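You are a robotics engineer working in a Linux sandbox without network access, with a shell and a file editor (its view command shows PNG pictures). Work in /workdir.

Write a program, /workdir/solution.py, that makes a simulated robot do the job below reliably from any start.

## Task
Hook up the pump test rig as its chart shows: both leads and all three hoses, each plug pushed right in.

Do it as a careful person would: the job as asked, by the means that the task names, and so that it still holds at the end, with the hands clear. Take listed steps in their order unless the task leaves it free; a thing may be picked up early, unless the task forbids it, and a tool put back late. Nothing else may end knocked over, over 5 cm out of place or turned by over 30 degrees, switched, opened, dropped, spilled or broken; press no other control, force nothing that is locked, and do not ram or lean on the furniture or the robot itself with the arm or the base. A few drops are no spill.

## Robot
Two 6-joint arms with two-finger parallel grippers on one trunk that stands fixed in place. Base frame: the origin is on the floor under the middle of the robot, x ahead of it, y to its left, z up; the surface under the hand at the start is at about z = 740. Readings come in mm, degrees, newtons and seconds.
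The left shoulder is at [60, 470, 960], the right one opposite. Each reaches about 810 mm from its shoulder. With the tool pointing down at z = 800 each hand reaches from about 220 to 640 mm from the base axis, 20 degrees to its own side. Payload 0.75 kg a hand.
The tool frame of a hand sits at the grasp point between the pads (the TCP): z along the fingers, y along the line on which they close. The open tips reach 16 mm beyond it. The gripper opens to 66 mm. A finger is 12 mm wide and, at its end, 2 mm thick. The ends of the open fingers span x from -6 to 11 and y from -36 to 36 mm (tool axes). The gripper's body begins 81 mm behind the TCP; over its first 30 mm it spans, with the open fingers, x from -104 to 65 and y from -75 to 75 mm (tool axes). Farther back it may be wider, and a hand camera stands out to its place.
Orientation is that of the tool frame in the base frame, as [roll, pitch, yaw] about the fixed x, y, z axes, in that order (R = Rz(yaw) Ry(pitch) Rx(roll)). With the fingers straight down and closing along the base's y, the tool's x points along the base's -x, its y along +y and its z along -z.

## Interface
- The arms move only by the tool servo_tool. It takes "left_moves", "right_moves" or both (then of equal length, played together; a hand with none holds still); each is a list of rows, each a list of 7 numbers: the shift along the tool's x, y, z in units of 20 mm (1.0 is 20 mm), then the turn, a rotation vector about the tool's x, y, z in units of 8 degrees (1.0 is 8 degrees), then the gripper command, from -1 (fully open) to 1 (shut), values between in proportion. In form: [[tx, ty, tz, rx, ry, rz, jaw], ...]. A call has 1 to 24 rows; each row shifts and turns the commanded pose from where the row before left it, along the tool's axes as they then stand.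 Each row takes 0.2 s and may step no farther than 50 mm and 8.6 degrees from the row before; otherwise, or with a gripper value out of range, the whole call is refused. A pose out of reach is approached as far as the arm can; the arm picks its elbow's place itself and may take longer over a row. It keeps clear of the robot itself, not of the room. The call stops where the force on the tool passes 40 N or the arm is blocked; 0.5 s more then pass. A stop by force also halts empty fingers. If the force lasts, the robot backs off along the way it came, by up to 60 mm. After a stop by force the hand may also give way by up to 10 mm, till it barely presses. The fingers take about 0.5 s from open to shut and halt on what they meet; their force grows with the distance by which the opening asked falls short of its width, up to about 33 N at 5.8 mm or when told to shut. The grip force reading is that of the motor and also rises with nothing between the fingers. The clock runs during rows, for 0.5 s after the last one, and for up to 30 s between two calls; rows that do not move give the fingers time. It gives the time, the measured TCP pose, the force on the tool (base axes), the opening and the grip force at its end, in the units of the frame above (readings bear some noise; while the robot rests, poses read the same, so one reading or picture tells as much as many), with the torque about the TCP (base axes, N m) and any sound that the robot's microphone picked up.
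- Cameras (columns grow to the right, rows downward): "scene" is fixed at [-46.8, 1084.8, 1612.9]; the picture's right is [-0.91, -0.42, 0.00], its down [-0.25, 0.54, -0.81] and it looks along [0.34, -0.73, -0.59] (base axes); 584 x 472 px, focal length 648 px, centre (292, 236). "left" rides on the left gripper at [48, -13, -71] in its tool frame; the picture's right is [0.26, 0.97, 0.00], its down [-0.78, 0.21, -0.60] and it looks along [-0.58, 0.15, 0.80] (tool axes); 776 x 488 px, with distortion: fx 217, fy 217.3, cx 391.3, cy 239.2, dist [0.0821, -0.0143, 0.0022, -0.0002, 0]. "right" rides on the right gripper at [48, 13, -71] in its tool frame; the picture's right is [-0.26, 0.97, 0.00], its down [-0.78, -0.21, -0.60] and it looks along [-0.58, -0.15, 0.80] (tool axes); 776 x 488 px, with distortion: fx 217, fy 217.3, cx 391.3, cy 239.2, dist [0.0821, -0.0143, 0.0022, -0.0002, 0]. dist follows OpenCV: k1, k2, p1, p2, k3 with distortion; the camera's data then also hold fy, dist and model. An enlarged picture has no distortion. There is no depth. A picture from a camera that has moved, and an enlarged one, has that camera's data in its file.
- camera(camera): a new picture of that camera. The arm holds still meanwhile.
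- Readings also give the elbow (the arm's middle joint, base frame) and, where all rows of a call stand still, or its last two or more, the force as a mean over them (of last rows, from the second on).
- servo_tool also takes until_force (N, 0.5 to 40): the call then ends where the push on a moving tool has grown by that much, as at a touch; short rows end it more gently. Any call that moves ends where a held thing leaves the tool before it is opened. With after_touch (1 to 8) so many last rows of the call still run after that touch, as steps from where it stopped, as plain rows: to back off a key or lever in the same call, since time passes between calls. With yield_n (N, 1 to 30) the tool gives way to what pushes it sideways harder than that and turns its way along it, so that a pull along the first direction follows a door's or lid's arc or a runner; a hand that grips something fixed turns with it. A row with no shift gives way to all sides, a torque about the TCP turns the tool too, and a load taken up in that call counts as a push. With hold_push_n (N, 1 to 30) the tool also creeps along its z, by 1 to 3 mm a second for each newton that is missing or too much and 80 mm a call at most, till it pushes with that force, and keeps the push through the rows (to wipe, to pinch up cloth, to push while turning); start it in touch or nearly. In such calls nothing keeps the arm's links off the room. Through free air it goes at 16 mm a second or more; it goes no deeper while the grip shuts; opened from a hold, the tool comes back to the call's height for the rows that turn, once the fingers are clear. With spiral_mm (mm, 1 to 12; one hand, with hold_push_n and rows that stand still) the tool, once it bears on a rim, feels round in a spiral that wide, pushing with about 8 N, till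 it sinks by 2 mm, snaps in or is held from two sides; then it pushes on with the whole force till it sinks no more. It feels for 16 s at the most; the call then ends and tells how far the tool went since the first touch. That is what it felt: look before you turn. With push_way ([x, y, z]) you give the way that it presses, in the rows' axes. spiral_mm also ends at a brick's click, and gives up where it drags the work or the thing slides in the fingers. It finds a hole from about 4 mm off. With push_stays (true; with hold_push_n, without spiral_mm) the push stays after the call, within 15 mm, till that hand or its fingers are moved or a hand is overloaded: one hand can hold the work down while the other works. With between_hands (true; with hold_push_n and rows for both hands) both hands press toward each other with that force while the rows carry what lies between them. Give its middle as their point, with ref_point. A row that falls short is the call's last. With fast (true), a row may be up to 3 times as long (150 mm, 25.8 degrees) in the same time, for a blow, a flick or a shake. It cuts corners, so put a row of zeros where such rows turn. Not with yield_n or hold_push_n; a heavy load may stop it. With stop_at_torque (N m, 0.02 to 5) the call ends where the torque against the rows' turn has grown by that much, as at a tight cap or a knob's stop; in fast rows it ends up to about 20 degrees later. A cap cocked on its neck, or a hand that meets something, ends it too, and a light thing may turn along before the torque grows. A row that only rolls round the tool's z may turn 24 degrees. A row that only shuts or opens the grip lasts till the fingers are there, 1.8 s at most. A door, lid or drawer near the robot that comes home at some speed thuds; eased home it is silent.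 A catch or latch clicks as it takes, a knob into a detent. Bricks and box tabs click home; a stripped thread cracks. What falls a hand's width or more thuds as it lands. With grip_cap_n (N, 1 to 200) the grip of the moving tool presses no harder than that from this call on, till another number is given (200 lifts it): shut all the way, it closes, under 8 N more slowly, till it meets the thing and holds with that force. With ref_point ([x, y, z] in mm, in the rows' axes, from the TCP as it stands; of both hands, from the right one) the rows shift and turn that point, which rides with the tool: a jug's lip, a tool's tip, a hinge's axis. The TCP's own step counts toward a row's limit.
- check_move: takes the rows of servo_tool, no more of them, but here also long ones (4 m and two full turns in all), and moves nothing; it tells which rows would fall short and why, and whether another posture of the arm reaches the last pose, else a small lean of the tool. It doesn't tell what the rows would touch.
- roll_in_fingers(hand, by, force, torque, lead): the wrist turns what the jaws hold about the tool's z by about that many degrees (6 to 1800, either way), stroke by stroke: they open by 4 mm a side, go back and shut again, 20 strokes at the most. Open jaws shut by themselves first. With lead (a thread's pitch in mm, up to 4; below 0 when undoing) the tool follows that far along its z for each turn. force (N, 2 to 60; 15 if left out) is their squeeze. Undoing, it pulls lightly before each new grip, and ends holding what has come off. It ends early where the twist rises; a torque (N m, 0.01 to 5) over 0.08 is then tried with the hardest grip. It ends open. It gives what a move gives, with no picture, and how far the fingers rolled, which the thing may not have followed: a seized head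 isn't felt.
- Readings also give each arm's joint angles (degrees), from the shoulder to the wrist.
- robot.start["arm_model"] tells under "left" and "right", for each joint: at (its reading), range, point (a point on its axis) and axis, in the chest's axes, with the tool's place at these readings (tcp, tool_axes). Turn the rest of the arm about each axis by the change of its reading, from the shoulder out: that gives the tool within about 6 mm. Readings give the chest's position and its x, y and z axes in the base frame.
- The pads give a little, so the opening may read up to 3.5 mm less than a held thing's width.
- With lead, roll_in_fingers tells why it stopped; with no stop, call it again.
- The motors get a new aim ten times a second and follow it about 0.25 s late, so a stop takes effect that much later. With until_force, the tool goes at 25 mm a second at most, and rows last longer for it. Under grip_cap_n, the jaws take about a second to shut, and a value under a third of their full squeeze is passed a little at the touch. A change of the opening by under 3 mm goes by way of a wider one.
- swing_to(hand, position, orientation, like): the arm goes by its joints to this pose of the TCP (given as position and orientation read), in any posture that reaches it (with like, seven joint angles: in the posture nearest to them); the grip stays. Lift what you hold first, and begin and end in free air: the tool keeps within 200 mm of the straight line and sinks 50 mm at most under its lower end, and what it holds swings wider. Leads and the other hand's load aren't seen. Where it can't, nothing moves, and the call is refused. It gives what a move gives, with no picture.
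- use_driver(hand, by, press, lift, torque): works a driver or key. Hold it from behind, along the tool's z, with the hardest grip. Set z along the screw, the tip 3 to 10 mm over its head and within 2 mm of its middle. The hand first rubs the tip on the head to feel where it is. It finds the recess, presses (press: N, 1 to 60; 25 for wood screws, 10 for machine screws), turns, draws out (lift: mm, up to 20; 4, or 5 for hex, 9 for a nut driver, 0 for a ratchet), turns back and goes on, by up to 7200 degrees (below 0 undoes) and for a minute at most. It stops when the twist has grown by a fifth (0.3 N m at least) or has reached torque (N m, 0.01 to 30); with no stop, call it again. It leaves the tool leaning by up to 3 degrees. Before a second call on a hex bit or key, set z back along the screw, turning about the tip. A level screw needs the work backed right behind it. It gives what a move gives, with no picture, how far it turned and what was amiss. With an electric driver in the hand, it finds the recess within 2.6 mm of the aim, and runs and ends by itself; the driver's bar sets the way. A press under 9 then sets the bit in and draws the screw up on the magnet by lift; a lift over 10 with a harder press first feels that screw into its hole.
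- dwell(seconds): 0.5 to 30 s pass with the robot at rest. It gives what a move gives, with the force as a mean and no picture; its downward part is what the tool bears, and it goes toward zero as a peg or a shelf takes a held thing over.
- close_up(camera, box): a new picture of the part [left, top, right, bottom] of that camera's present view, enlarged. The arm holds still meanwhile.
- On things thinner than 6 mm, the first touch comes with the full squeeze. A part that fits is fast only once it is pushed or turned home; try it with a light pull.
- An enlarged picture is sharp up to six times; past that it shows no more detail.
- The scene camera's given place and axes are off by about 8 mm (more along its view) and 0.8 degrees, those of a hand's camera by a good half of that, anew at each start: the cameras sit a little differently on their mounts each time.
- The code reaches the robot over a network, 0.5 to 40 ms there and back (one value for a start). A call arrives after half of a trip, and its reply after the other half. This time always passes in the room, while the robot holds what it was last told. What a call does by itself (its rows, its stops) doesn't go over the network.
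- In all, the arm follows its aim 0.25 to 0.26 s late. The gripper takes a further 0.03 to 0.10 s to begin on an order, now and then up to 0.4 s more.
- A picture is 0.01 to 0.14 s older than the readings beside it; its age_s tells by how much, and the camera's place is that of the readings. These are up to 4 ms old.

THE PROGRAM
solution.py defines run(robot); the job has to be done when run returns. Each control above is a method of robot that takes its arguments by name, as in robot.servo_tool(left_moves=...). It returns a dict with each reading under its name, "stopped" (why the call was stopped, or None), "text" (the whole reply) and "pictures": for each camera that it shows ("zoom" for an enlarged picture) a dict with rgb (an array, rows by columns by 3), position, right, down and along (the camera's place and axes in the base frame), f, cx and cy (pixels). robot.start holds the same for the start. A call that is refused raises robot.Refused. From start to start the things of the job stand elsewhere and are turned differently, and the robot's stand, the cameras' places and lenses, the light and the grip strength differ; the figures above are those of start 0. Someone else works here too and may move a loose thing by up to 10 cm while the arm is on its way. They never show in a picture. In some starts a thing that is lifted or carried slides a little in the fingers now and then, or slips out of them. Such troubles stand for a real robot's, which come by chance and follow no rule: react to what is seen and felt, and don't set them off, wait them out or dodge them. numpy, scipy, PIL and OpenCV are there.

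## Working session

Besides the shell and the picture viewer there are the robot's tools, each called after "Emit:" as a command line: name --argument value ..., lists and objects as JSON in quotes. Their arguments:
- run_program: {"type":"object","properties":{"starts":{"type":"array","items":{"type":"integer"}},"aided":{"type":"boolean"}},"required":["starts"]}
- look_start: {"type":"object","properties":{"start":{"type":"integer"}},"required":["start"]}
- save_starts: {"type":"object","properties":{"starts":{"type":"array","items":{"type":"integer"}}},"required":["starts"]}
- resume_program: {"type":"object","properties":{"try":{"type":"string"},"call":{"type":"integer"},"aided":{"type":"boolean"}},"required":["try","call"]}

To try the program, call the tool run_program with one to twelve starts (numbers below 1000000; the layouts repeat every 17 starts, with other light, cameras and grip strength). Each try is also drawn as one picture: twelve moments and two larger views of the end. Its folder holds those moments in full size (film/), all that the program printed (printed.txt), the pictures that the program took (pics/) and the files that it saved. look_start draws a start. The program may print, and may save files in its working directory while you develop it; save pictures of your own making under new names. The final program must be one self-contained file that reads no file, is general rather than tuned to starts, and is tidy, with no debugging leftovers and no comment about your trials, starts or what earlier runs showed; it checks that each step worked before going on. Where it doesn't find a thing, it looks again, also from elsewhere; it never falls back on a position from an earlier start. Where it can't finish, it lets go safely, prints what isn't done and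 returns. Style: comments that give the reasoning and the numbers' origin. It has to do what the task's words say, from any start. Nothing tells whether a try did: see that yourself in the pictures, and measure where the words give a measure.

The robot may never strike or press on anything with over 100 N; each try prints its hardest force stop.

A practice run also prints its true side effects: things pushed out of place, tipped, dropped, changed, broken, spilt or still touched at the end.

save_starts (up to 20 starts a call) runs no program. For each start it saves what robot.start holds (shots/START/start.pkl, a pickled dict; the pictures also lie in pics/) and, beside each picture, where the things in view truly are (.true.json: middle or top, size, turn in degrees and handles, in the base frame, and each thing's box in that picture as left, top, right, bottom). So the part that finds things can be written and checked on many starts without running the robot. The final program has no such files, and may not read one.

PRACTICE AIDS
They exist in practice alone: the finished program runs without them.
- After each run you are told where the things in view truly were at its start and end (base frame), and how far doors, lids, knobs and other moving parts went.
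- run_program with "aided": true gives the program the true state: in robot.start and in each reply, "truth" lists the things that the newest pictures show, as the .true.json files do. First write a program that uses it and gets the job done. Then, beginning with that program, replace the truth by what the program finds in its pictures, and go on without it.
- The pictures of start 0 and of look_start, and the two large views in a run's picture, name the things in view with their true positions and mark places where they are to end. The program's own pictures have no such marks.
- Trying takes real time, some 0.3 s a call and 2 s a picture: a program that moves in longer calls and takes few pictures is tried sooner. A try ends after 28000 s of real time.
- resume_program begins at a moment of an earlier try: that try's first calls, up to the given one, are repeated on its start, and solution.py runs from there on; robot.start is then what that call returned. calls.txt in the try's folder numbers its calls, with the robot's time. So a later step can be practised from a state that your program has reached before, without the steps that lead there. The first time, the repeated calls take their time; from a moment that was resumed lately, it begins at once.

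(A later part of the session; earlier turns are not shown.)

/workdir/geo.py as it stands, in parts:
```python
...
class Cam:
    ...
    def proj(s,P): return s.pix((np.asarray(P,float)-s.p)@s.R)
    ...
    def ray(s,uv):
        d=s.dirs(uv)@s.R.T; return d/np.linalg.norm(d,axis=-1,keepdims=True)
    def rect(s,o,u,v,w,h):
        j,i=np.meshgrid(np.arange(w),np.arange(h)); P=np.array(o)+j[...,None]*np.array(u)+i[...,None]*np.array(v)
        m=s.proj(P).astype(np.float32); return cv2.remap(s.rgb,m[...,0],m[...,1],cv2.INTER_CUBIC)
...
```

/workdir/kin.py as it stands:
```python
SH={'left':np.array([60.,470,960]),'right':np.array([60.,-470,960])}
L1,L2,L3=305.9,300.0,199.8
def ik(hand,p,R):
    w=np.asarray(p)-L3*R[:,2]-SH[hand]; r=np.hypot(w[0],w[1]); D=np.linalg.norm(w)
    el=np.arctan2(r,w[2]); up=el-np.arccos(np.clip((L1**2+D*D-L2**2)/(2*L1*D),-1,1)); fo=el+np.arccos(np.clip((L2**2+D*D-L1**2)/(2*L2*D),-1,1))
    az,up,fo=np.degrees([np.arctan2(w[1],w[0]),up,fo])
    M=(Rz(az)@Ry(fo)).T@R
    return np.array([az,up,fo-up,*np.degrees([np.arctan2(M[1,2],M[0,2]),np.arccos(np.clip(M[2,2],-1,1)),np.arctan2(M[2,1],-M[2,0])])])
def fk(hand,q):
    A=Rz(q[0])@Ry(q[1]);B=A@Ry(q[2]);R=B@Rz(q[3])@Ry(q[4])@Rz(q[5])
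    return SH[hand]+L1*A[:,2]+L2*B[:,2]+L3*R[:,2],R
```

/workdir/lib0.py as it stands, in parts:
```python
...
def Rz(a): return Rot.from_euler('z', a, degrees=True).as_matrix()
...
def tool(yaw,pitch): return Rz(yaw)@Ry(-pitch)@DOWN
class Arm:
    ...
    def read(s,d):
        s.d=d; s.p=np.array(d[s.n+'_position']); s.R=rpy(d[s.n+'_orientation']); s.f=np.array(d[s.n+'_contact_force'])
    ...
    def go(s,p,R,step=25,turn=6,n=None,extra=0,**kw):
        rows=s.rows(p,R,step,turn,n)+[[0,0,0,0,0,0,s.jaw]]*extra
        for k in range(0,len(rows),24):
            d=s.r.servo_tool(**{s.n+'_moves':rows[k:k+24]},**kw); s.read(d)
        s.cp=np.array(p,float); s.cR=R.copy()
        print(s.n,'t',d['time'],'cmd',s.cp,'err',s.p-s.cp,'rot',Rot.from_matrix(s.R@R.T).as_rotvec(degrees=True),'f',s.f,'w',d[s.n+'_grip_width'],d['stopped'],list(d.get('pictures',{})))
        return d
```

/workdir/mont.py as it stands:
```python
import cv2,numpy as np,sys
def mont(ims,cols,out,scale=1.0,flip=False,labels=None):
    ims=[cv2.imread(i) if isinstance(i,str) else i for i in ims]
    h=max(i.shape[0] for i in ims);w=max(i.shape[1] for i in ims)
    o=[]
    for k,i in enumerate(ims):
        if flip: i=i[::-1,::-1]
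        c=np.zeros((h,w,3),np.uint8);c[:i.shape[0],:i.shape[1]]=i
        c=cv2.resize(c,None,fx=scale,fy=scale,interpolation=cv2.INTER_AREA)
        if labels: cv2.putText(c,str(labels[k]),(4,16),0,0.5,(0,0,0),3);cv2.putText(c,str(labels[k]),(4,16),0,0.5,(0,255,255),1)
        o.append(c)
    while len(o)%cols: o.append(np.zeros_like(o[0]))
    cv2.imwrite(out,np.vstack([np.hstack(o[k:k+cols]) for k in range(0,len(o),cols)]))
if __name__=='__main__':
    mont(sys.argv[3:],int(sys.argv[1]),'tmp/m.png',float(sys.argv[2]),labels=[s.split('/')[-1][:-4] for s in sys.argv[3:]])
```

Emit:
run_program --starts '[0]' --aided true

```text
start 0: the program ran to its end; ended at 151 s after 150 calls; force stops 0; side effects: none; picture: runs/004_start0/film.png
truly, at the start (base frame, mm): red lead middle [328.0, 513.0, 743.0]; red power plug middle [443.0, 467.0, 748.0], turned -128.0 degrees; red power plug middle [399.0, 412.0, 748.0], turned -128.0 degrees; black lead middle [360.0, 279.0, 743.0]; black power plug middle [473.0, 328.0, 748.0], turned -83.0 degrees; black power plug middle [482.0, 259.0, 748.0], turned -83.0 degrees; blue hose middle [290.0, 243.0, 745.0]; blue hose plug middle [410.0, 205.0, 749.0], turned -123.0 degrees; blue hose plug middle [371.0, 148.0, 748.0], turned -124.0 degrees; yellow hose middle [338.0, 31.0, 744.0]; yellow hose plug middle [462.0, 47.0, 748.0], turned -99.0 degrees; yellow hose plug middle [452.0, -22.0, 748.0], turned -99.0 degrees; green hose middle [342.0, -143.0, 744.0]; green hose plug middle [444.0, -71.0, 748.0], turned -71.0 degrees; green hose plug middle [467.0, -137.0, 748.0], turned -71.0 degrees; cell pack middle [320.0, -305.0, 748.0], turned 0.0 degrees
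truly, at the end (base frame, mm): red lead middle [328.0, 513.0, 743.0]; red power plug middle [443.0, 467.0, 748.0], turned -128.0 degrees; red power plug middle [399.0, 412.0, 748.0], turned -128.0 degrees; black lead middle [360.0, 279.0, 743.0]; black power plug middle [473.0, 328.0, 748.0], turned -83.0 degrees; black power plug middle [482.0, 259.0, 748.0], turned -83.0 degrees; blue hose middle [290.0, 243.0, 745.0]; blue hose plug middle [410.0, 205.0, 749.0], turned -123.0 degrees; blue hose plug middle [371.0, 148.0, 748.0], turned -124.0 degrees; yellow hose middle [336.0, 29.0, 744.0]; yellow hose plug middle [462.0, 47.0, 748.0], turned -99.0 degrees; yellow hose plug middle [448.0, -25.0, 750.0], turned -94.0 degrees; green hose middle [335.0, -145.0, 744.0]; green hose plug middle [432.0, -80.0, 748.0], turned -81.0 degrees; green hose plug middle [467.0, -137.0, 748.0], turned -71.0 degrees; brown spares box right front ear middle [280.0, -471.0, 741.0], turned to -0.0 degrees (shut 90.0, open 0.0)
truly, parts that move: brown spares box right front ear turns from 90 (shut) to 0 (open) degrees: -0 at the start, -0 to -0 on the way, -0 at the end; brown spares box right side turns from 90 (shut) to 0 (open) degrees: -0 at the start, -0 to -0 on the way, -0 at the end
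```

```bash
cd /workdir; python3 -c "
from geo import *
log,fr=pickle.load(open('runs/004_start0/log.pkl','rb'))
idx=list(range(1,20,2))
mont([log[i]['pic']['rgb'][...,::-1] for i in idx],3,'tmp/m.png',0.8,True,idx)
for tag in ['R1','L1']:
    print(tag)
    for f in fr:
        if f[0]==tag: print((f[2]-f[1]).round(2),f[4])
for tag in ['R1','R2','L1','L2']:
    E=np.array([f[2]-f[1] for f in fr if f[0]==tag]); print(tag,[f[1] for f in fr if f[0]==tag][0],'up',E[4:7].mean(0),'down',E[14:19].mean(0))
"; tail -22 runs/004_start0/log.txt | cut -c1-130 | head -12
```

```text
R1
[ 0.16 -0.77  0.52  1.09  0.06 -0.87] [-2.5 -3.   1.7]
[-0.16 -0.8   0.8   0.27 -0.19  0.03] [-1.3 -3.   0.6]
[-0.29 -0.64  0.6   0.1  -0.04 -0.18] [-2.6 -3.9  1. ]
[-0.27 -0.65  0.49  0.27 -0.15 -0.21] [-2.8 -3.1  0.9]
[-0.24 -0.6   0.58  0.22 -0.15  0.06] [-1.4 -3.3  0.7]
[-0.28 -0.51  0.31  0.41 -0.07 -0.2 ] [-1.9 -2.7  0.3]
[-0.17 -0.57  0.24  0.26  0.17 -0.32] [-1.9 -2.5  0.8]
[ 0.14 -0.21 -0.1   0.46 -0.07  0.06] [ 0.1  1.  -0.1]
[ 0.43  0.08 -0.32  0.37  0.01 -0.01] [ 1.5  2.1 -0.3]
[ 0.49  0.42 -0.42  0.55  0.21  0.21] [ 1.5  3.4 -0.7]
[ 0.3   0.59  0.13  0.39 -0.32  0.04] [ 2.1  4.  -1.5]
[ 0.34  0.8  -0.04  0.69 -0.25  0.  ] [ 1.7  2.9 -2. ]
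[ 0.4   0.91 -0.47  1.39  0.21 -0.33] [ 1.2  2.5 -1.9]
[ 0.39  0.64 -0.06  0.61 -0.28 -0.12] [ 2.   4.3 -2.3]
[ 0.41  0.52  0.19  0.68 -0.34  0.29] [ 2.5  3.9 -1.9]
[ 0.47  0.65 -0.    0.85 -0.04  0.17] [ 2.7  2.6 -1.8]
[ 0.41  0.74 -0.15  0.87 -0.02 -0.32] [ 2.5  3.6 -1.6]
[ 0.41  0.59  0.04  0.53 -0.18  0.16] [ 1.7  2.3 -2.2]
[ 0.4   0.68 -0.25  1.01 -0.04  0.1 ] [ 2.3  3.1 -2.2]
[ 0.08  0.33  0.15  0.63 -0.09 -0.42] [ 1.1  0.9 -0.5]
[-0.15  0.07  0.35  0.74 -0.11 -0.25] [-0.8 -1.  -1.2]
[-0.16 -0.27  0.43  0.47  0.26 -0.43] [-0.9 -2.1  0. ]
[-0.22 -0.51  0.46  0.39  0.08 -0.35] [-1.5 -2.9 -0.4]
[-0.36 -0.6   0.22  0.8   0.08 -0.83] [-2.  -4.2  1.2]
[-0.23 -0.53  0.29  0.48  0.13 -0.41] [-1.5 -2.4  0.8]
L1
[-0.13 -0.32 -0.31 -0.1   0.02  0.23] [0.  0.5 0.3]
[ 0.03 -0.29 -0.01 -0.46  0.09  0.23] [-2.7  1.5  1.1]
[-0.26 -0.21  0.26 -0.3   0.1  -0.33] [-3.3  2.2  0.6]
[-0.16 -0.29  0.35 -0.37 -0.03 -0.09] [-2.2  1.3  1. ]
[-0.2  -0.25  0.26 -0.33  0.2  -0.45] [-3.7  1.   0.8]
[-0.25 -0.14  0.11 -0.56  0.38  0.09] [-2.1  1.   0.7]
[-0.27 -0.3   0.44  0.02 -0.19 -0.44] [-3.1  2.1  0.6]
[-0.03 -0.05  0.12  0.04  0.23  0.1 ] [-0.9  0.6  0.2]
[ 0.05  0.29 -0.23  0.03  0.26 -0.1 ] [ 0.3  0.8 -0.8]
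[ 0.21  0.58 -0.5   0.2   0.52  0.21] [ 1.3 -0.7 -0.7]
[ 0.24  0.93 -0.8   0.05  0.61  0.55] [ 3.9 -0.9 -0.6]
[ 0.26  1.1  -0.85 -0.13  0.48  0.12] [ 3.6 -1.4 -1.1]
[ 0.21  1.04 -0.69  0.26  0.35  0.14] [ 3.7 -1.6 -1.1]
[ 0.29  1.02 -0.87  0.02  0.74  0.44] [ 3.5 -0.7 -0.7]
[ 0.26  0.89 -0.67 -0.3   0.53  0.29] [ 2.3 -2.2 -1.9]
[ 0.3   0.77 -0.49  0.51  0.33 -0.1 ] [ 3.  -1.2 -2. ]
[ 0.43  0.82 -0.57  0.16  0.43  0.42] [ 2.5 -1.9 -1.1]
[ 0.3   0.97 -0.75  0.15  0.53  0.41] [ 3.8 -0.8 -0.6]
[ 0.34  1.05 -0.71  0.06  0.55  0.52] [ 2.  -1.5 -0.7]
[ 0.03  0.75 -0.37  0.08  0.16  0.01] [ 1.8 -1.2 -1.3]
[ 0.04  0.4  -0.07 -0.59  0.06  0.34] [ 0.   0.3 -1.3]
[-0.29  0.11  0.23 -0.01 -0.02 -0.36] [-2.   0.5 -0.1]
[-0.3  -0.21  0.28 -0.4   0.11 -0.44] [-3.2  1.2 -0.4]
[-0.34 -0.4   0.35 -0.17  0.24 -0.18] [-2.8  2.   0.6]
[-0.44 -0.45  0.38 -0.16  0.25 -0.39] [-2.8  1.2 -0.3]
R1 [ 55.38  42.04  83.29 -44.53  42.3   85.92] up [-0.23 -0.56  0.38  0.3  -0.02 -0.15] down [ 0.42  0.64 -0.04  0.79 -0.13  0.08]
R2 [ 29.11  23.27 107.09  -7.38  41.12  34.31] up [-0.15 -0.64  0.65  1.16 -0.14 -0.76] down [ 0.47  0.49  0.04  1.5  -0.21 -0.33]
L1 [-28.11  25.44 104.67  11.64  37.17 -36.61] up [-0.24 -0.23  0.27 -0.29  0.13 -0.27] down [ 0.33  0.9  -0.64  0.12  0.47  0.31]
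L2 [-55.38  42.04  83.29  44.53  42.3  -85.92] up [-0.15 -0.38  0.64  0.17  0.09 -0.43] down [ 0.37  1.27 -0.31  0.56  0.28 -0.01]
left t 123.9 cmd [422.58  95.84 850.65] err [ 2.22  3.86 -8.55] rot [1.22 0.13 0.41] f [ 1.2 -3.5 -2.2] w 66.4 None []
left t 124.9 cmd [418.85  93.8  851.  ] err [ 3.15  4.1  -9.1 ] rot [1.4  0.33 0.27] f [ 3.5 -3.7 -2.2] w 66.4 None []
left t 125.8 cmd [415.11  91.78 851.37] err [ 3.09  4.02 -8.77] rot [1.15 0.19 0.16] f [ 2.7 -2.5 -1.9] w 66.4 None []
left t 126.8 cmd [411.37  89.79 851.75] err [ 3.93  4.11 -9.45] rot [1.21 0.24 0.18] f [ 4.  -3.7 -1.3] w 66.4 None []
left t 127.7 cmd [407.62  87.82 852.15] err [ 2.98  3.68 -9.45] rot [ 1.45 -0.01  0.  ] f [ 2.6 -4.7 -0.8] w 66.4 None []
left t 128.7 cmd [411.37  89.79 851.75] err [-1.17  2.11 -9.25] rot [0.95 0.42 0.01] f [-0.1 -2.5 -2.2] w 66.4 None []
left t 129.6 cmd [415.11  91.78 851.37] err [-2.91  1.62 -7.47] rot [0.9  0.17 0.1 ] f [-0.3 -0.6 -0.7] w 66.4 None []
left t 130.6 cmd [418.85  93.8  851.  ] err [-3.15  2.1  -5.6 ] rot [0.73 0.4  0.03] f [-1.6  2.  -0.8] w 66.4 None []
left t 131.5 cmd [422.58  95.84 850.65] err [-2.48  1.16 -2.55] rot [0.48 0.01 0.2 ] f [-3.2  2.4  0.2] w 66.4 None []
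left t 132.4 cmd [426.29  97.91 850.32] err [-1.29  1.99 -1.92] rot [0.12 0.11 0.32] f [-2.2  3.1 -0.3] w 66.4 None []
left t 133.4 cmd [430. 100. 850.] err [-1.7  0.1 -1.1] rot [ 0.33 -0.1  -0.07] f [-2.5  3.1  0.9] w 66.4 None []
left t 135.9 cmd [400. 300. 900.] err [-0.2 -0.6 -2.4] rot [0.2  0.2  0.03] f [ 2.2 -2.2 -1. ] w 66.4 None []
```

View /workdir/tmp/m.png

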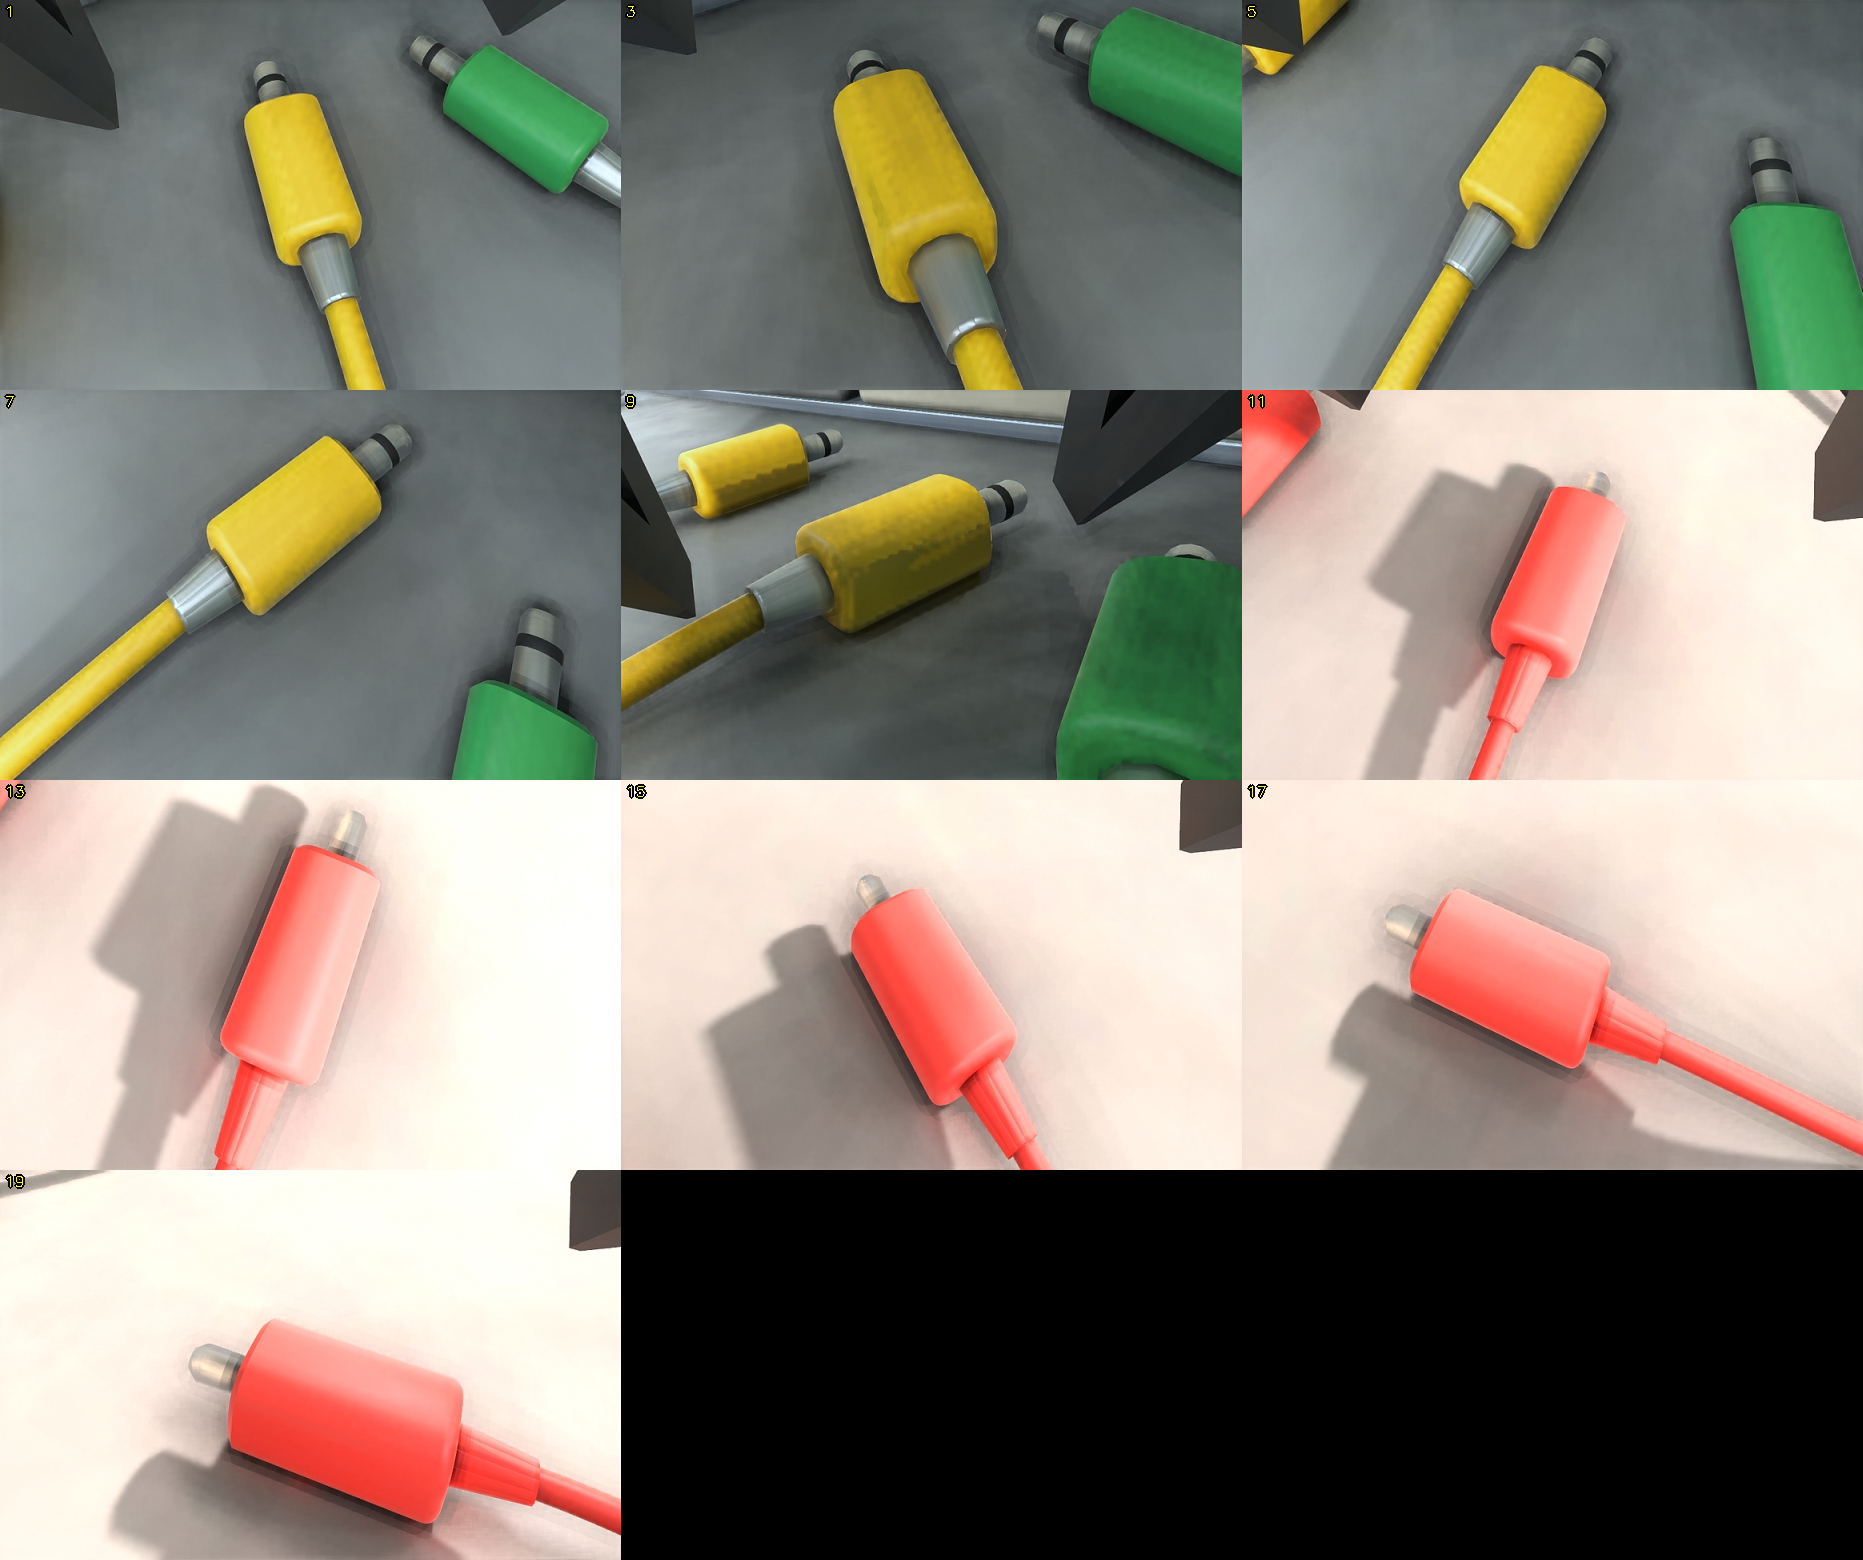

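```bash
cd /workdir; cat > pm.py <<'EOF'
from geo import *
from scipy.optimize import least_squares
log,fr=pickle.load(open('runs/004_start0/log.pkl','rb'))
def body(w,r,L,fr_,ch):
    out=[]
    a=np.radians(np.linspace(0,90,9))
    for x,ins in [(0,ch),(-ch,0)]+[(-L+fr_-fr_*np.sin(t),fr_*(1-np.cos(t))) for t in np.radians([0,22,45,68,90])]:
        s=1-ins/(w/2)
        for sy in(1,-1):
            for sz in (1,-1): out.append(np.stack([np.full(9,x),s*sy*(w/2-r+r*np.cos(a)),s*sz*(w/2-r+r*np.sin(a))],1))
    return np.vstack(out)
def sd(poly,pts):
    h=poly[cv2.convexHull(poly.astype(np.float32),returnPoints=False)[:,0]]; e=np.roll(h,-1,0)-h; n=np.stack([e[:,1],-e[:,0]],1); n/=np.linalg.norm(n,axis=1)[:,None]+1e-12
    if ((h.mean(0)-h)*n).sum()>0:n=-n
    return (pts@n.T-(h*n).sum(1)).max(1)
res={}
for name,idx,P,yaw,w in [('hose',[1,3,5,7,9],[452,-22,748.5],-9,17),('lead',[11,13,15,17,19],[399,412,748],-38,16)]:
    cams=[Cam(log[i]['pic']) for i in idx]; pts=[]; X0=[]
    R0=Rot.from_euler('z',yaw,degrees=True).as_matrix()
    for c in cams:
        f=c.rgb.astype(np.float32)+5
        s=(np.minimum(f[...,0],f[...,1])-f[...,2])/f.max(2) if name=='hose' else (f[...,0]-f[...,1])/f[...,0]
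        m=(s>(0.35 if name=='hose' else 0.21)).astype(np.uint8)
        op=cv2.morphologyEx(m,cv2.MORPH_OPEN,cv2.getStructuringElement(2,(75,75)))
        n,lab,st,ce=cv2.connectedComponentsWithStats(op); k=1+np.argmax(st[1:,4])
        near=cv2.dilate((lab==k).astype(np.uint8),np.ones((25,25)))
        big=cv2.resize(cv2.GaussianBlur(s,(0,0),0.6),None,fx=3,fy=3)>(0.35 if name=='hose' else 0.21)
        cs=np.vstack([q[:,0] for q in cv2.findContours(big.astype(np.uint8),cv2.RETR_LIST,cv2.CHAIN_APPROX_NONE)[0]])[::8]
        cs=(cs+0.5)/3-0.5; cs=cs[near[cs[:,1].astype(int),cs[:,0].astype(int)]>0]; pts.append(cs)
        r=c.ray(ce[k]); X0.append(np.r_[c.p+r*(750-c.p[2])/r[2]+R0@[19,0,-2],0,0,0])
    def pose(v): return v[:3],R0@Rot.from_rotvec(v[3:],degrees=True).as_matrix()
    def f(x):
        B=body(w,*x[:4]); out=[]
        for k,c in enumerate(cams):
            v=x[4+6*k:10+6*k]; p,R=pose(v); out+=[sd(c.proj(p+B@R.T),pts[k]),v[3:]/1.0,(v[2:3]-748)/3]
        return np.concatenate(out)
    x=np.r_[4,37,2,1,np.ravel(X0)]
    for fs in (10,3,1): x=least_squares(f,x,loss='cauchy',f_scale=fs,diff_step=None,x_scale=1).x
    print(name,x[:4],np.median(abs(f(x)))); print(x[4:].reshape(-1,6))
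    ims=[]
    for k,c in enumerate(cams):
        p,R=pose(x[4+6*k:10+6*k]); B=body(w,*x[:4])
        d=R.T@(c.p-p); u=np.array([0,-d[2],d[1]]);u/=np.linalg.norm(u)
        im=c.rect(p+R@(np.array([-62,0,0])+u*13),R[:,0]/10,-R@u/10,850,260).copy()
        for xx in range(-60,25,5): cv2.line(im,((xx+62)*10,130-(8 if xx%10 else 16)),((xx+62)*10,130),(0,0,255),1)
        for yy in (-5,-4,-3,-2,2,3,4,5):
            for xx in (-55,-50,-45,-40,5,10): cv2.circle(im,((xx+62)*10,130+yy*10),1,(0,255,255),-1)
        ims.append(im[...,::-1])
    res[name]=ims
mont([i for pair in zip(res['hose'],res['lead']) for i in pair][2:],2,'tmp/m.png')
EOF
export OMP_NUM_THREADS=1; time python3 pm.py
```

```text
hose [ 3.89 29.07  0.    3.85] 1.434965249971583
[[476.64 -25.4  744.29  -0.88   0.18   1.  ]
 [479.91 -23.67 745.46   2.47   3.39   1.73]
 [475.95 -17.65 746.29   5.82  -0.32   0.75]
 [473.66 -14.78 748.05   8.06   1.87   0.78]
 [472.33 -13.44 750.1    1.9   -1.16   1.8 ]]
lead [ 0.   40.27 10.72  3.37] 2.602623723581118
[[412.27 397.11 749.66   1.93  -6.01  -5.59]
 [421.52 400.2  723.43   4.95  -3.89  -6.78]
 [413.89 399.15 739.1    7.05  -4.04  -1.09]
 [417.53 397.33 747.51  -0.25   3.45  -4.6 ]
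 [408.15 406.02 738.78   4.88  -4.7    3.02]]
real	0m10.735s
user	0m10.184s
sys	0m0.418s
```

View /workdir/tmp/m.png

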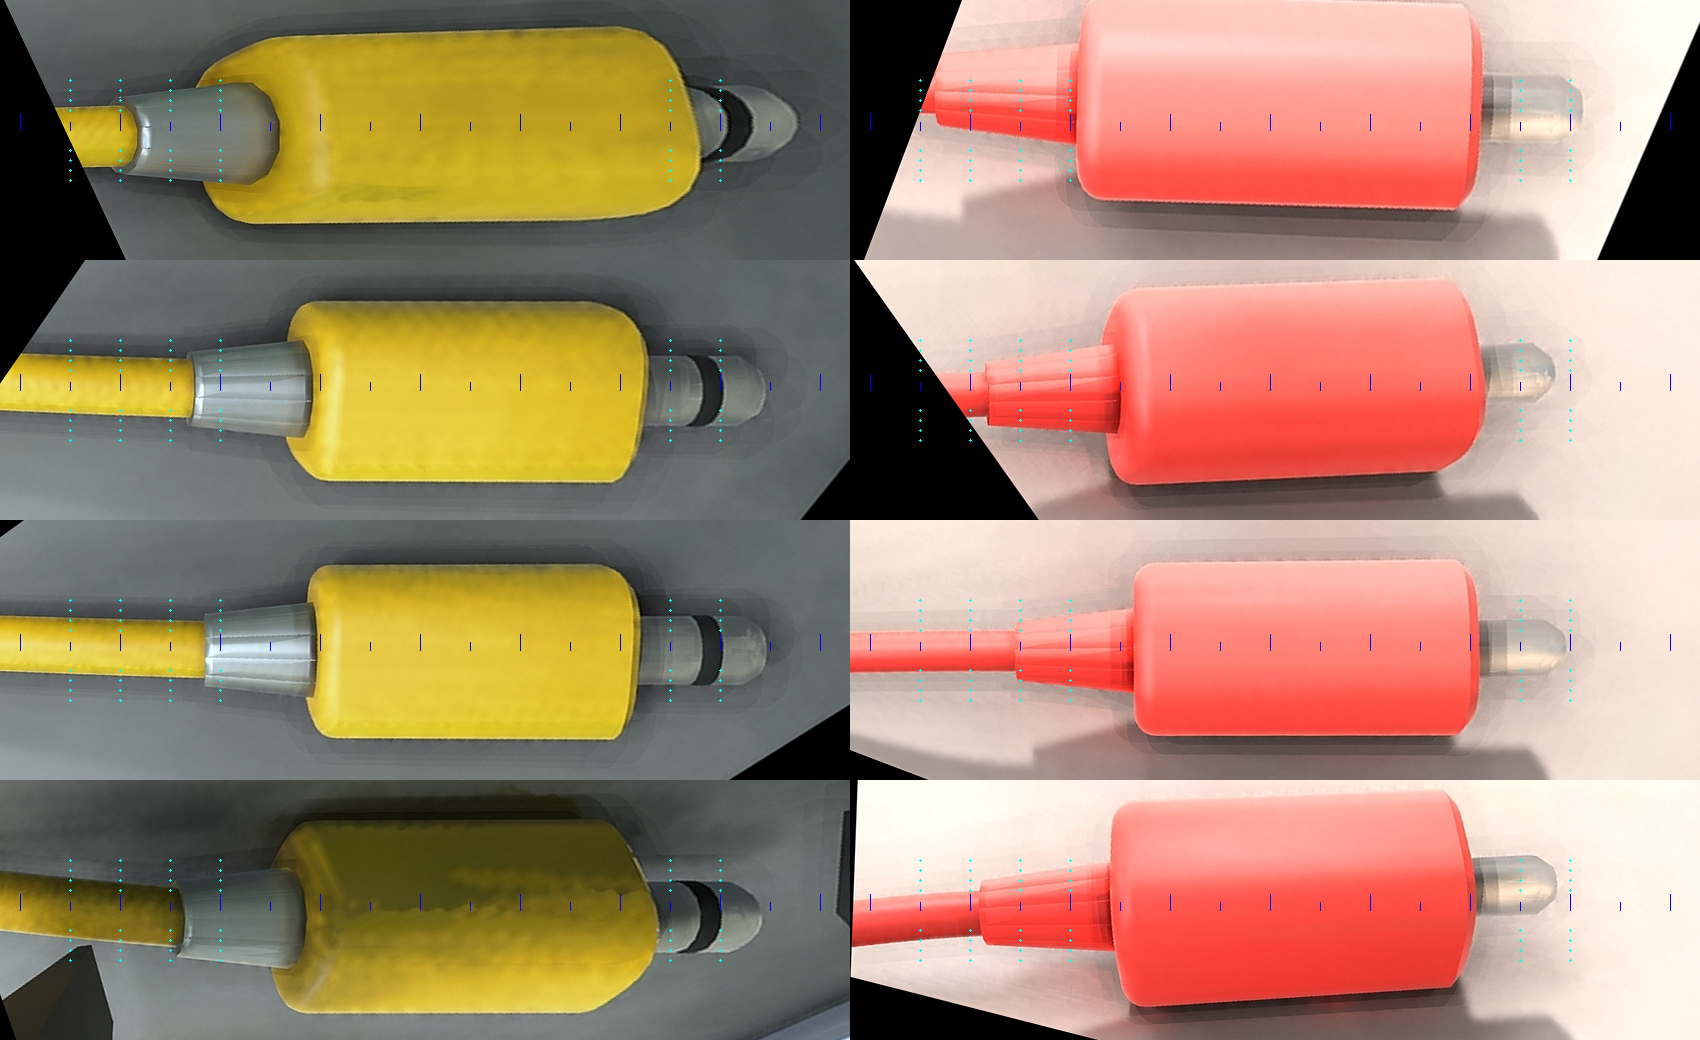

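```bash
cd /workdir; python3 - <<'EOF'
s=open('pm.py').read()
s=s.replace("R0@[19,0,-2]","R0@[15,0,-2]").replace("x=np.r_[4,37,2,1,np.ravel(X0)]","x=np.r_[5,30,2,1,np.ravel(X0)]")
s=s.replace("v[3:]/1.0,(v[2:3]-748)/3]","]").replace("        return np.concatenate(out)\n","        return np.concatenate(out)\n    def g(x,fs,ws):\n        r=f(x); r=np.sign(r)*fs*np.sqrt(np.log1p((r/fs)**2)); V=x[4:].reshape(-1,6)\n        return np.r_[r,((V[:,3:]-V[:,3:].mean(0))*[3,1,1]).ravel(),V[:,3:].mean(0),(V[:,2]-748)/3,(x[:4]-[5,30,2,1])*ws]\n")
s=s.replace("for fs in (10,3,1): x=least_squares(f,x,loss='cauchy',f_scale=fs,diff_step=None,x_scale=1).x","x[4:].reshape(-1,6)[:,3:]+=0.3\n    for fs,ws in ((10,300),(3,300),(1,3),(0.7,0.3)): x=least_squares(lambda y:g(y+x-1,fs,ws),np.ones(len(x)),diff_step=1e-3).x+x-1")
s=s.replace("        ims.append(im[...,::-1])","        im2=c.rgb.copy(); cv2.polylines(im2,[(cv2.convexHull(c.proj(p+B@R.T).astype(np.float32))*16).astype(np.int32)],True,(0,0,255),1,cv2.LINE_AA,4); q=c.proj(p-15*R[:,0]).astype(int); im2=cv2.getRectSubPix(im2,(330,260),(float(q[0]),float(q[1]))) if 0 else cv2.resize(cv2.getRectSubPix(im2,(400,400),(float(q[0]),float(q[1]))),(260,260),interpolation=cv2.INTER_AREA)\n        ims.append(np.hstack([im[:,150:800],im2])[...,::-1])")
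open('pm.py','w').write(s)
EOF
export OMP_NUM_THREADS=1; time python3 pm.py
```

```text
hose [ 4.89 29.27  0.    1.45] 0.34077012498669035
[[475.12 -25.39 743.65   2.73  -0.68   0.75]
 [473.4  -22.51 749.09   2.52  -0.16   1.31]
 [476.13 -16.99 743.77   2.89  -0.77   0.85]
 [474.75 -13.85 743.12   3.39   1.03   0.77]
 [469.02 -13.57 750.67   2.75  -0.22   3.93]]
lead [ 3.52 31.65  1.97  1.71] 0.9888274260847538
[[409.73 399.43 752.44   4.26  -0.62  -4.64]
 [421.45 402.89 712.57   4.43  -3.64  -5.16]
 [410.16 404.15 749.33   3.16  -1.52  -3.75]
 [416.11 399.   753.65   5.06  -0.99  -4.75]
 [408.69 410.53 746.67   4.48  -1.33  -2.54]]
real	2m34.021s
user	2m30.259s
sys	0m0.621s
```

View /workdir/tmp/m.png

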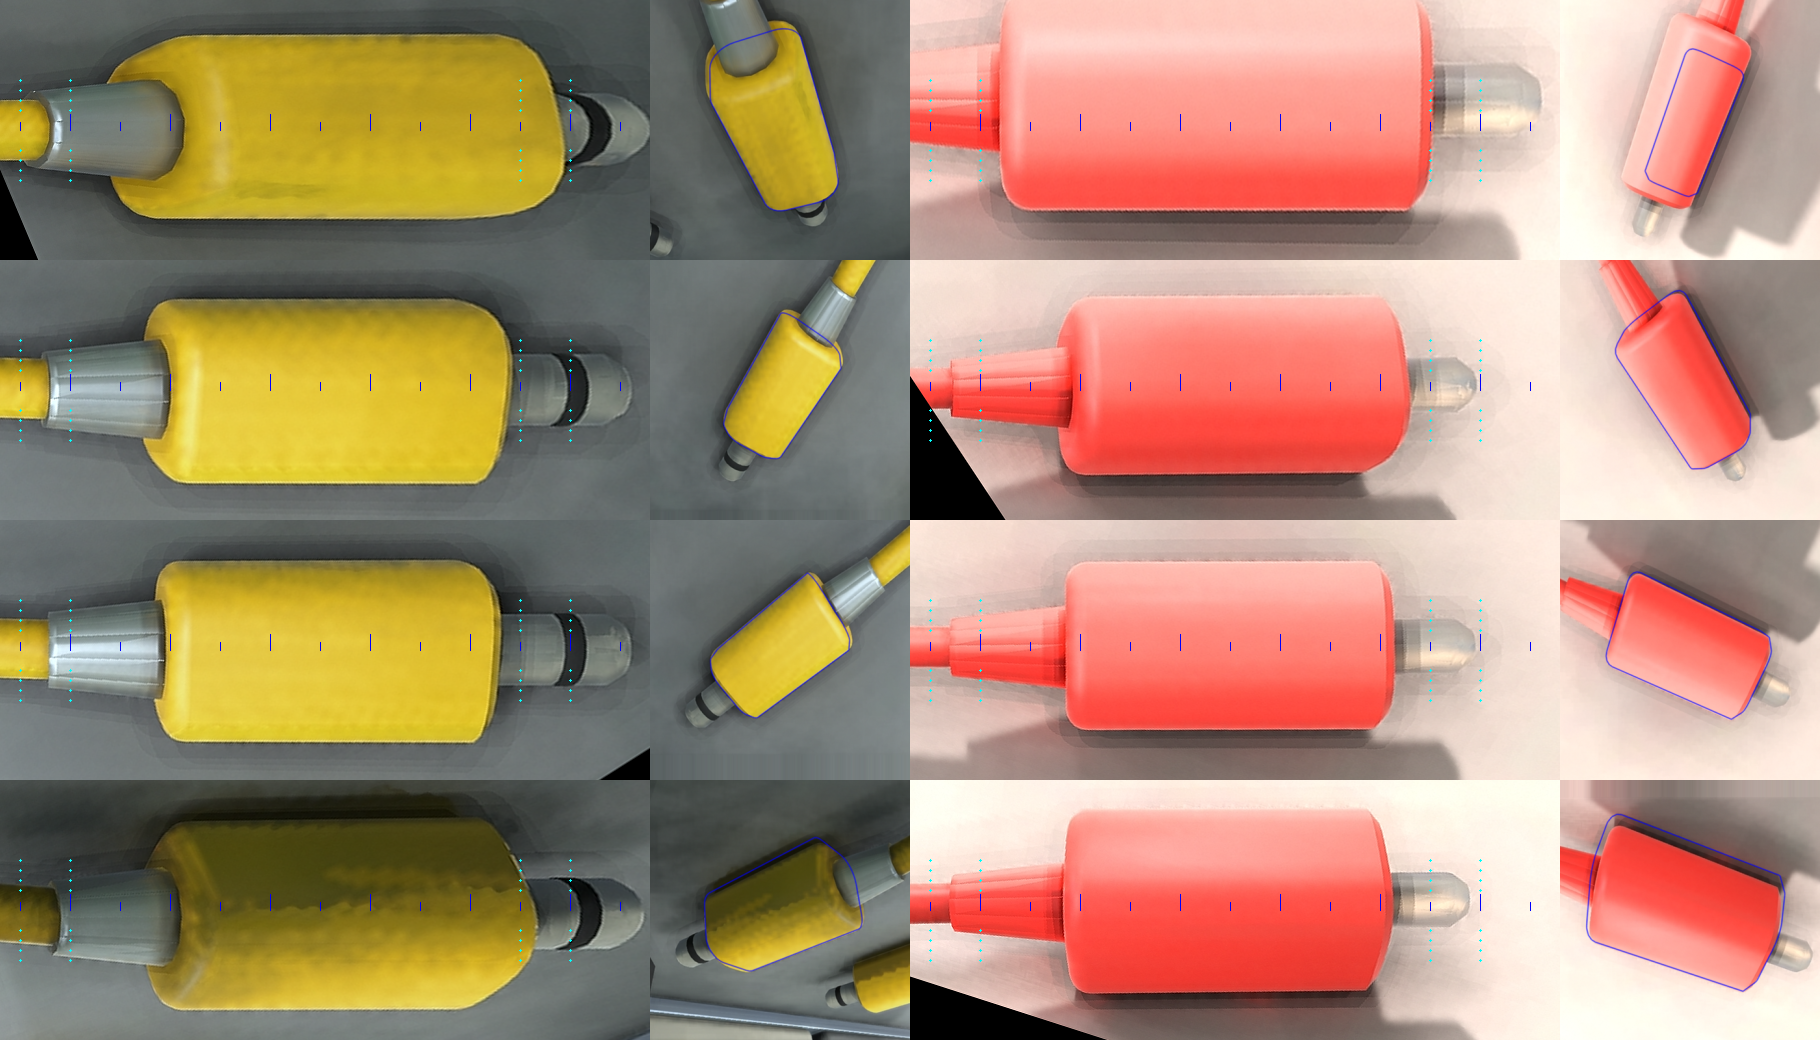

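```bash
cd /workdir; cat > e4.py <<'EOF'
import sys,io
def run(robot):
    out=sys.stdout; sys.stdout=open('log.txt','w')
    L=Arm(robot,'left');R=Arm(robot,'right')
    log=[]
    def pic(a,zoom=None):
        d=robot.camera(camera=a.n) if zoom is None else robot.close_up(camera=a.n,box=zoom)
        p=list(d['pictures'].values())[0]
        log.append(dict(hand=a.n,read={k:v for k,v in a.d.items() if k not in('pictures','text')},pic=p,truth=d.get('truth')))
        return p
    def show(d): print('   ',[l for l in d['text'].split('\n') if not l.startswith(('chest','left_','right_','time'))])
    def pick(a,P,yaw,pitch,dyaw):
        u=Rz(yaw)[:,0]; Rm=tool(yaw+dyaw,pitch); t=np.array(P)-u*(3+10*np.tan(np.radians(pitch)))+[0,0,10]
        a.go(t+[0,0,70],Rm); a.jaw=-0.3; a.go(t+[0,0,30],Rm,extra=2); pic(a); pic(a,[270,120,510,270])
        d=a.go(t+[0,0,-15],Rm,step=4,until_force=6); show(d); a.cp=a.p.copy(); a.cR=a.R.copy()
        pic(a,[270,120,510,270])
        a.jaw=1; d=a.go(a.cp,a.cR,extra=3); show(d); print(d[a.n+'_gripper_force']); pic(a,[270,120,510,270])
        a.go(t+[0,0,70],Rm); pic(a,[270,120,510,270])
    L.go([400,330,900],tool(0,20))
    R.go([400,-50,900],tool(0,30))
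    for j in (-1,-0.3,0.5):
        for a in (L,R):
            a.jaw=j; a.go(a.cp,a.cR,extra=3); pic(a); pic(a,[230,140,550,340])
    pick(R,[450,-22,748.5],-9,35,0)
    for s in (40,20,10):
        R.go([548-s-14-23,-62,790+10],tool(0,35),extra=1); pic(R,[270,120,510,270])
    pic(R)
    pick(L,[473,328,748],7,20,-5)
    L.go([470,400,830],tool(-5,20))
    for s in (40,20,10):
        L.go([548-s-10-21,405,790+10],tool(-5,20),extra=1); pic(L,[270,120,510,270])
    pic(L)
    pickle.dump(log,open('log.pkl','wb'))
    sys.stdout=out
EOF
cat lib0.py kin.py e4.py > solution.py
```

```text
(no output)
```

Emit:
run_program --starts '[0]' --aided true

```text
start 0: the program ran to its end; ended at 38 s after 55 calls; force stops 0; side effects: rig black lead a is still touched; rig yellow hose b is still touched; picture: runs/005_start0/film.png
truly, at the start (base frame, mm): red lead middle [328.0, 513.0, 743.0]; red power plug middle [443.0, 467.0, 748.0], turned -128.0 degrees; red power plug middle [399.0, 412.0, 748.0], turned -128.0 degrees; black lead middle [360.0, 279.0, 743.0]; black power plug middle [473.0, 328.0, 748.0], turned -83.0 degrees; black power plug middle [482.0, 259.0, 748.0], turned -83.0 degrees; blue hose middle [290.0, 243.0, 745.0]; blue hose plug middle [410.0, 205.0, 749.0], turned -123.0 degrees; blue hose plug middle [371.0, 148.0, 748.0], turned -124.0 degrees; yellow hose middle [338.0, 31.0, 744.0]; yellow hose plug middle [462.0, 47.0, 748.0], turned -99.0 degrees; yellow hose plug middle [452.0, -22.0, 748.0], turned -99.0 degrees; green hose middle [342.0, -143.0, 744.0]; green hose plug middle [444.0, -71.0, 748.0], turned -71.0 degrees; green hose plug middle [467.0, -137.0, 748.0], turned -71.0 degrees; cell pack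 middle [320.0, -305.0, 748.0], turned 0.0 degrees
truly, at the end (base frame, mm): red lead middle [328.0, 513.0, 743.0]; red power plug middle [443.0, 467.0, 748.0], turned -128.0 degrees; red power plug middle [399.0, 412.0, 748.0], turned -128.0 degrees; black lead middle [380.0, 319.0, 755.0]; black power plug middle [500.0, 410.0, 786.0], turned -89.0 degrees; black power plug middle [482.0, 256.0, 749.0], turned -80.0 degrees; blue hose middle [292.0, 246.0, 745.0]; blue hose plug middle [410.0, 206.0, 750.0], turned -128.0 degrees; blue hose plug middle [371.0, 148.0, 748.0], turned -124.0 degrees; yellow hose middle [364.0, -17.0, 753.0]; yellow hose plug middle [463.0, 48.0, 748.0], turned -94.0 degrees; yellow hose plug middle [498.0, -64.0, 784.0], turned -91.0 degrees; green hose middle [342.0, -143.0, 744.0]; green hose plug middle [444.0, -71.0, 748.0], turned -71.0 degrees; green hose plug middle [467.0, -137.0, 748.0], turned -71.0 degrees; nozzle pack middle [460.0, -305.0, 749.0], turned 0.0 degrees
```

```bash
cd /workdir; tail -26 runs/005_start0/log.txt | cut -c1-330; tail -1 runs/005_start0/calls.txt; python3 -c "
from geo import *
log=pickle.load(open('runs/005_start0/log.pkl','rb'))
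idx=[13,15,17,18,19,20,22,24,26,27,28,29]
mont([log[i]['pic']['rgb'][...,::-1] for i in idx],3,'tmp/m.png',0.75,True,idx)
"
```

```text
right t 10.1 cmd [400. -50. 900.] err [-1.6  1.1 -6.5] rot [-0.09  0.5   0.25] f [ 2.2  2.8 -0.4] w 43.0 None []
left t 11.7 cmd [400. 330. 900.] err [ 2.4 -0.5  5.3] rot [-0.28 -0.4  -0.1 ] f [ 0.5 -0.2  2.2] w 16.9 None []
right t 13.4 cmd [400. -50. 900.] err [-2.   0.6 -6.5] rot [-0.18  0.7   0.2 ] f [ 1.2  1.5 -1.4] w 17.0 None []
right t 14.8 cmd [440.12 -20.44 828.5 ] err [-3.12 -0.86  4.  ] rot [0.34 0.55 0.47] f [-2.  -4.5  0.8] w 17.0 None []
right t 16.2 cmd [440.12 -20.44 788.5 ] err [-1.32  1.04  3.2 ] rot [0.23 0.37 0.01] f [-1.7 -3.8  1.1] w 43.0 None []
right t 19.0 cmd [440.12 -20.44 743.5 ] err [-1.42  0.84 18.9 ] rot [ 0.1   0.09 -0.24] f [-0.2 -2.3  2.1] w 43.0 stopped in row 11 (right hand): the force on the tool changed by as much as was asked; the commanded pose now lies on the row's line, as far along as the tool got []
    ["right joints allow a turn about the tool's z of: [80.0, -260.0]", "stopped in row 11 (right hand): the force on the tool changed by as much as was asked; the commanded pose now lies on the row's line, as far along as the tool got"]
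right t 20.6 cmd [438.7 -19.6 762.4] err [0.  0.5 0. ] rot [0.1  0.09 0.06] f [-0.8  0.1 -0.3] w 15.9 None []
    ["right joints allow a turn about the tool's z of: [80.0, -260.0]"]
33.2
right t 21.8 cmd [440.12 -20.44 828.5 ] err [ -2.62  -0.56 -11.4 ] rot [-0.33  0.56  0.01] f [ 3.8  5.5 -2.1] w 15.9 None []
right t 23.2 cmd [471. -62. 800.] err [ -6.   -0.2 -11.3] rot [-0.33  0.7   0.07] f [ 2.7  3.8 -1.5] w 15.9 None []
right t 24.2 cmd [491. -62. 800.] err [-4.4  1.6  0.9] rot [0.25 0.2  0.27] f [-3.4 -3.2  0.6] w 15.9 None []
right t 25.2 cmd [501. -62. 800.] err [-14.2   6.2  -2.7] rot [0.08 0.9  0.66] f [-11.4  -6.8   3.1] w 15.9 None []
left t 26.6 cmd [466.41 327.19 828.  ] err [-1.91 -2.49  6.4 ] rot [ 0.  -0.  -0.5] f [-3.   2.2  1.8] w 16.9 None []
left t 28.0 cmd [466.41 327.19 788.  ] err [ 4.69 -4.39 10.4 ] rot [-0.25 -0.81 -0.  ] f [ 0.6 -0.5  1.4] w 43.2 None []
left t 31.0 cmd [466.41 327.19 743.  ] err [ 3.39 -3.79 17.8 ] rot [-0.08 -0.4  -0.23] f [1.4 0.2 2.7] w 43.2 stopped in row 12 (left hand): the force on the tool changed by as much as was asked; the commanded pose now lies on the row's line, as far along as the tool got []
    ["left joints allow a turn about the tool's z of: [220.0, -120.0]", "stopped in row 12 (left hand): the force on the tool changed by as much as was asked; the commanded pose now lies on the row's line, as far along as the tool got"]
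left t 32.6 cmd [469.8 323.4 760.8] err [0.  0.5 0.1] rot [-0.38  0.09  0.06] f [ 1.2 -1.6  0.9] w 14.8 None []
    ["left joints allow a turn about the tool's z of: [220.0, -120.0]"]
33.0
left t 33.8 cmd [466.41 327.19 828.  ] err [-4.51  2.41 -7.4 ] rot [ 0.06  0.9  -0.07] f [ 0.  -0.8 -1.6] w 14.8 None []
left t 35.0 cmd [470. 400. 830.] err [-0.4  1.5 -5. ] rot [-0.31  0.83  0.07] f [ 3.7 -0.8 -1.5] w 14.8 None []
left t 36.2 cmd [477. 405. 800.] err [-2.9 -0.6 -1. ] rot [-0.54  0.35 -0.  ] f [-2.3 -0.2  0.9] w 14.8 None []
left t 37.2 cmd [497. 405. 800.] err [-3.6 -0.9  0.2] rot [-0.54  0.35 -0.  ] f [-3.4  0.   1. ] w 14.8 None []
left t 38.2 cmd [507. 405. 800.] err [-7.  -1.5 -1.1] rot [-0.49  0.85 -0.1 ] f [-7.1 -0.1  1.5] w 14.8 None []
55 38.2 s camera
```

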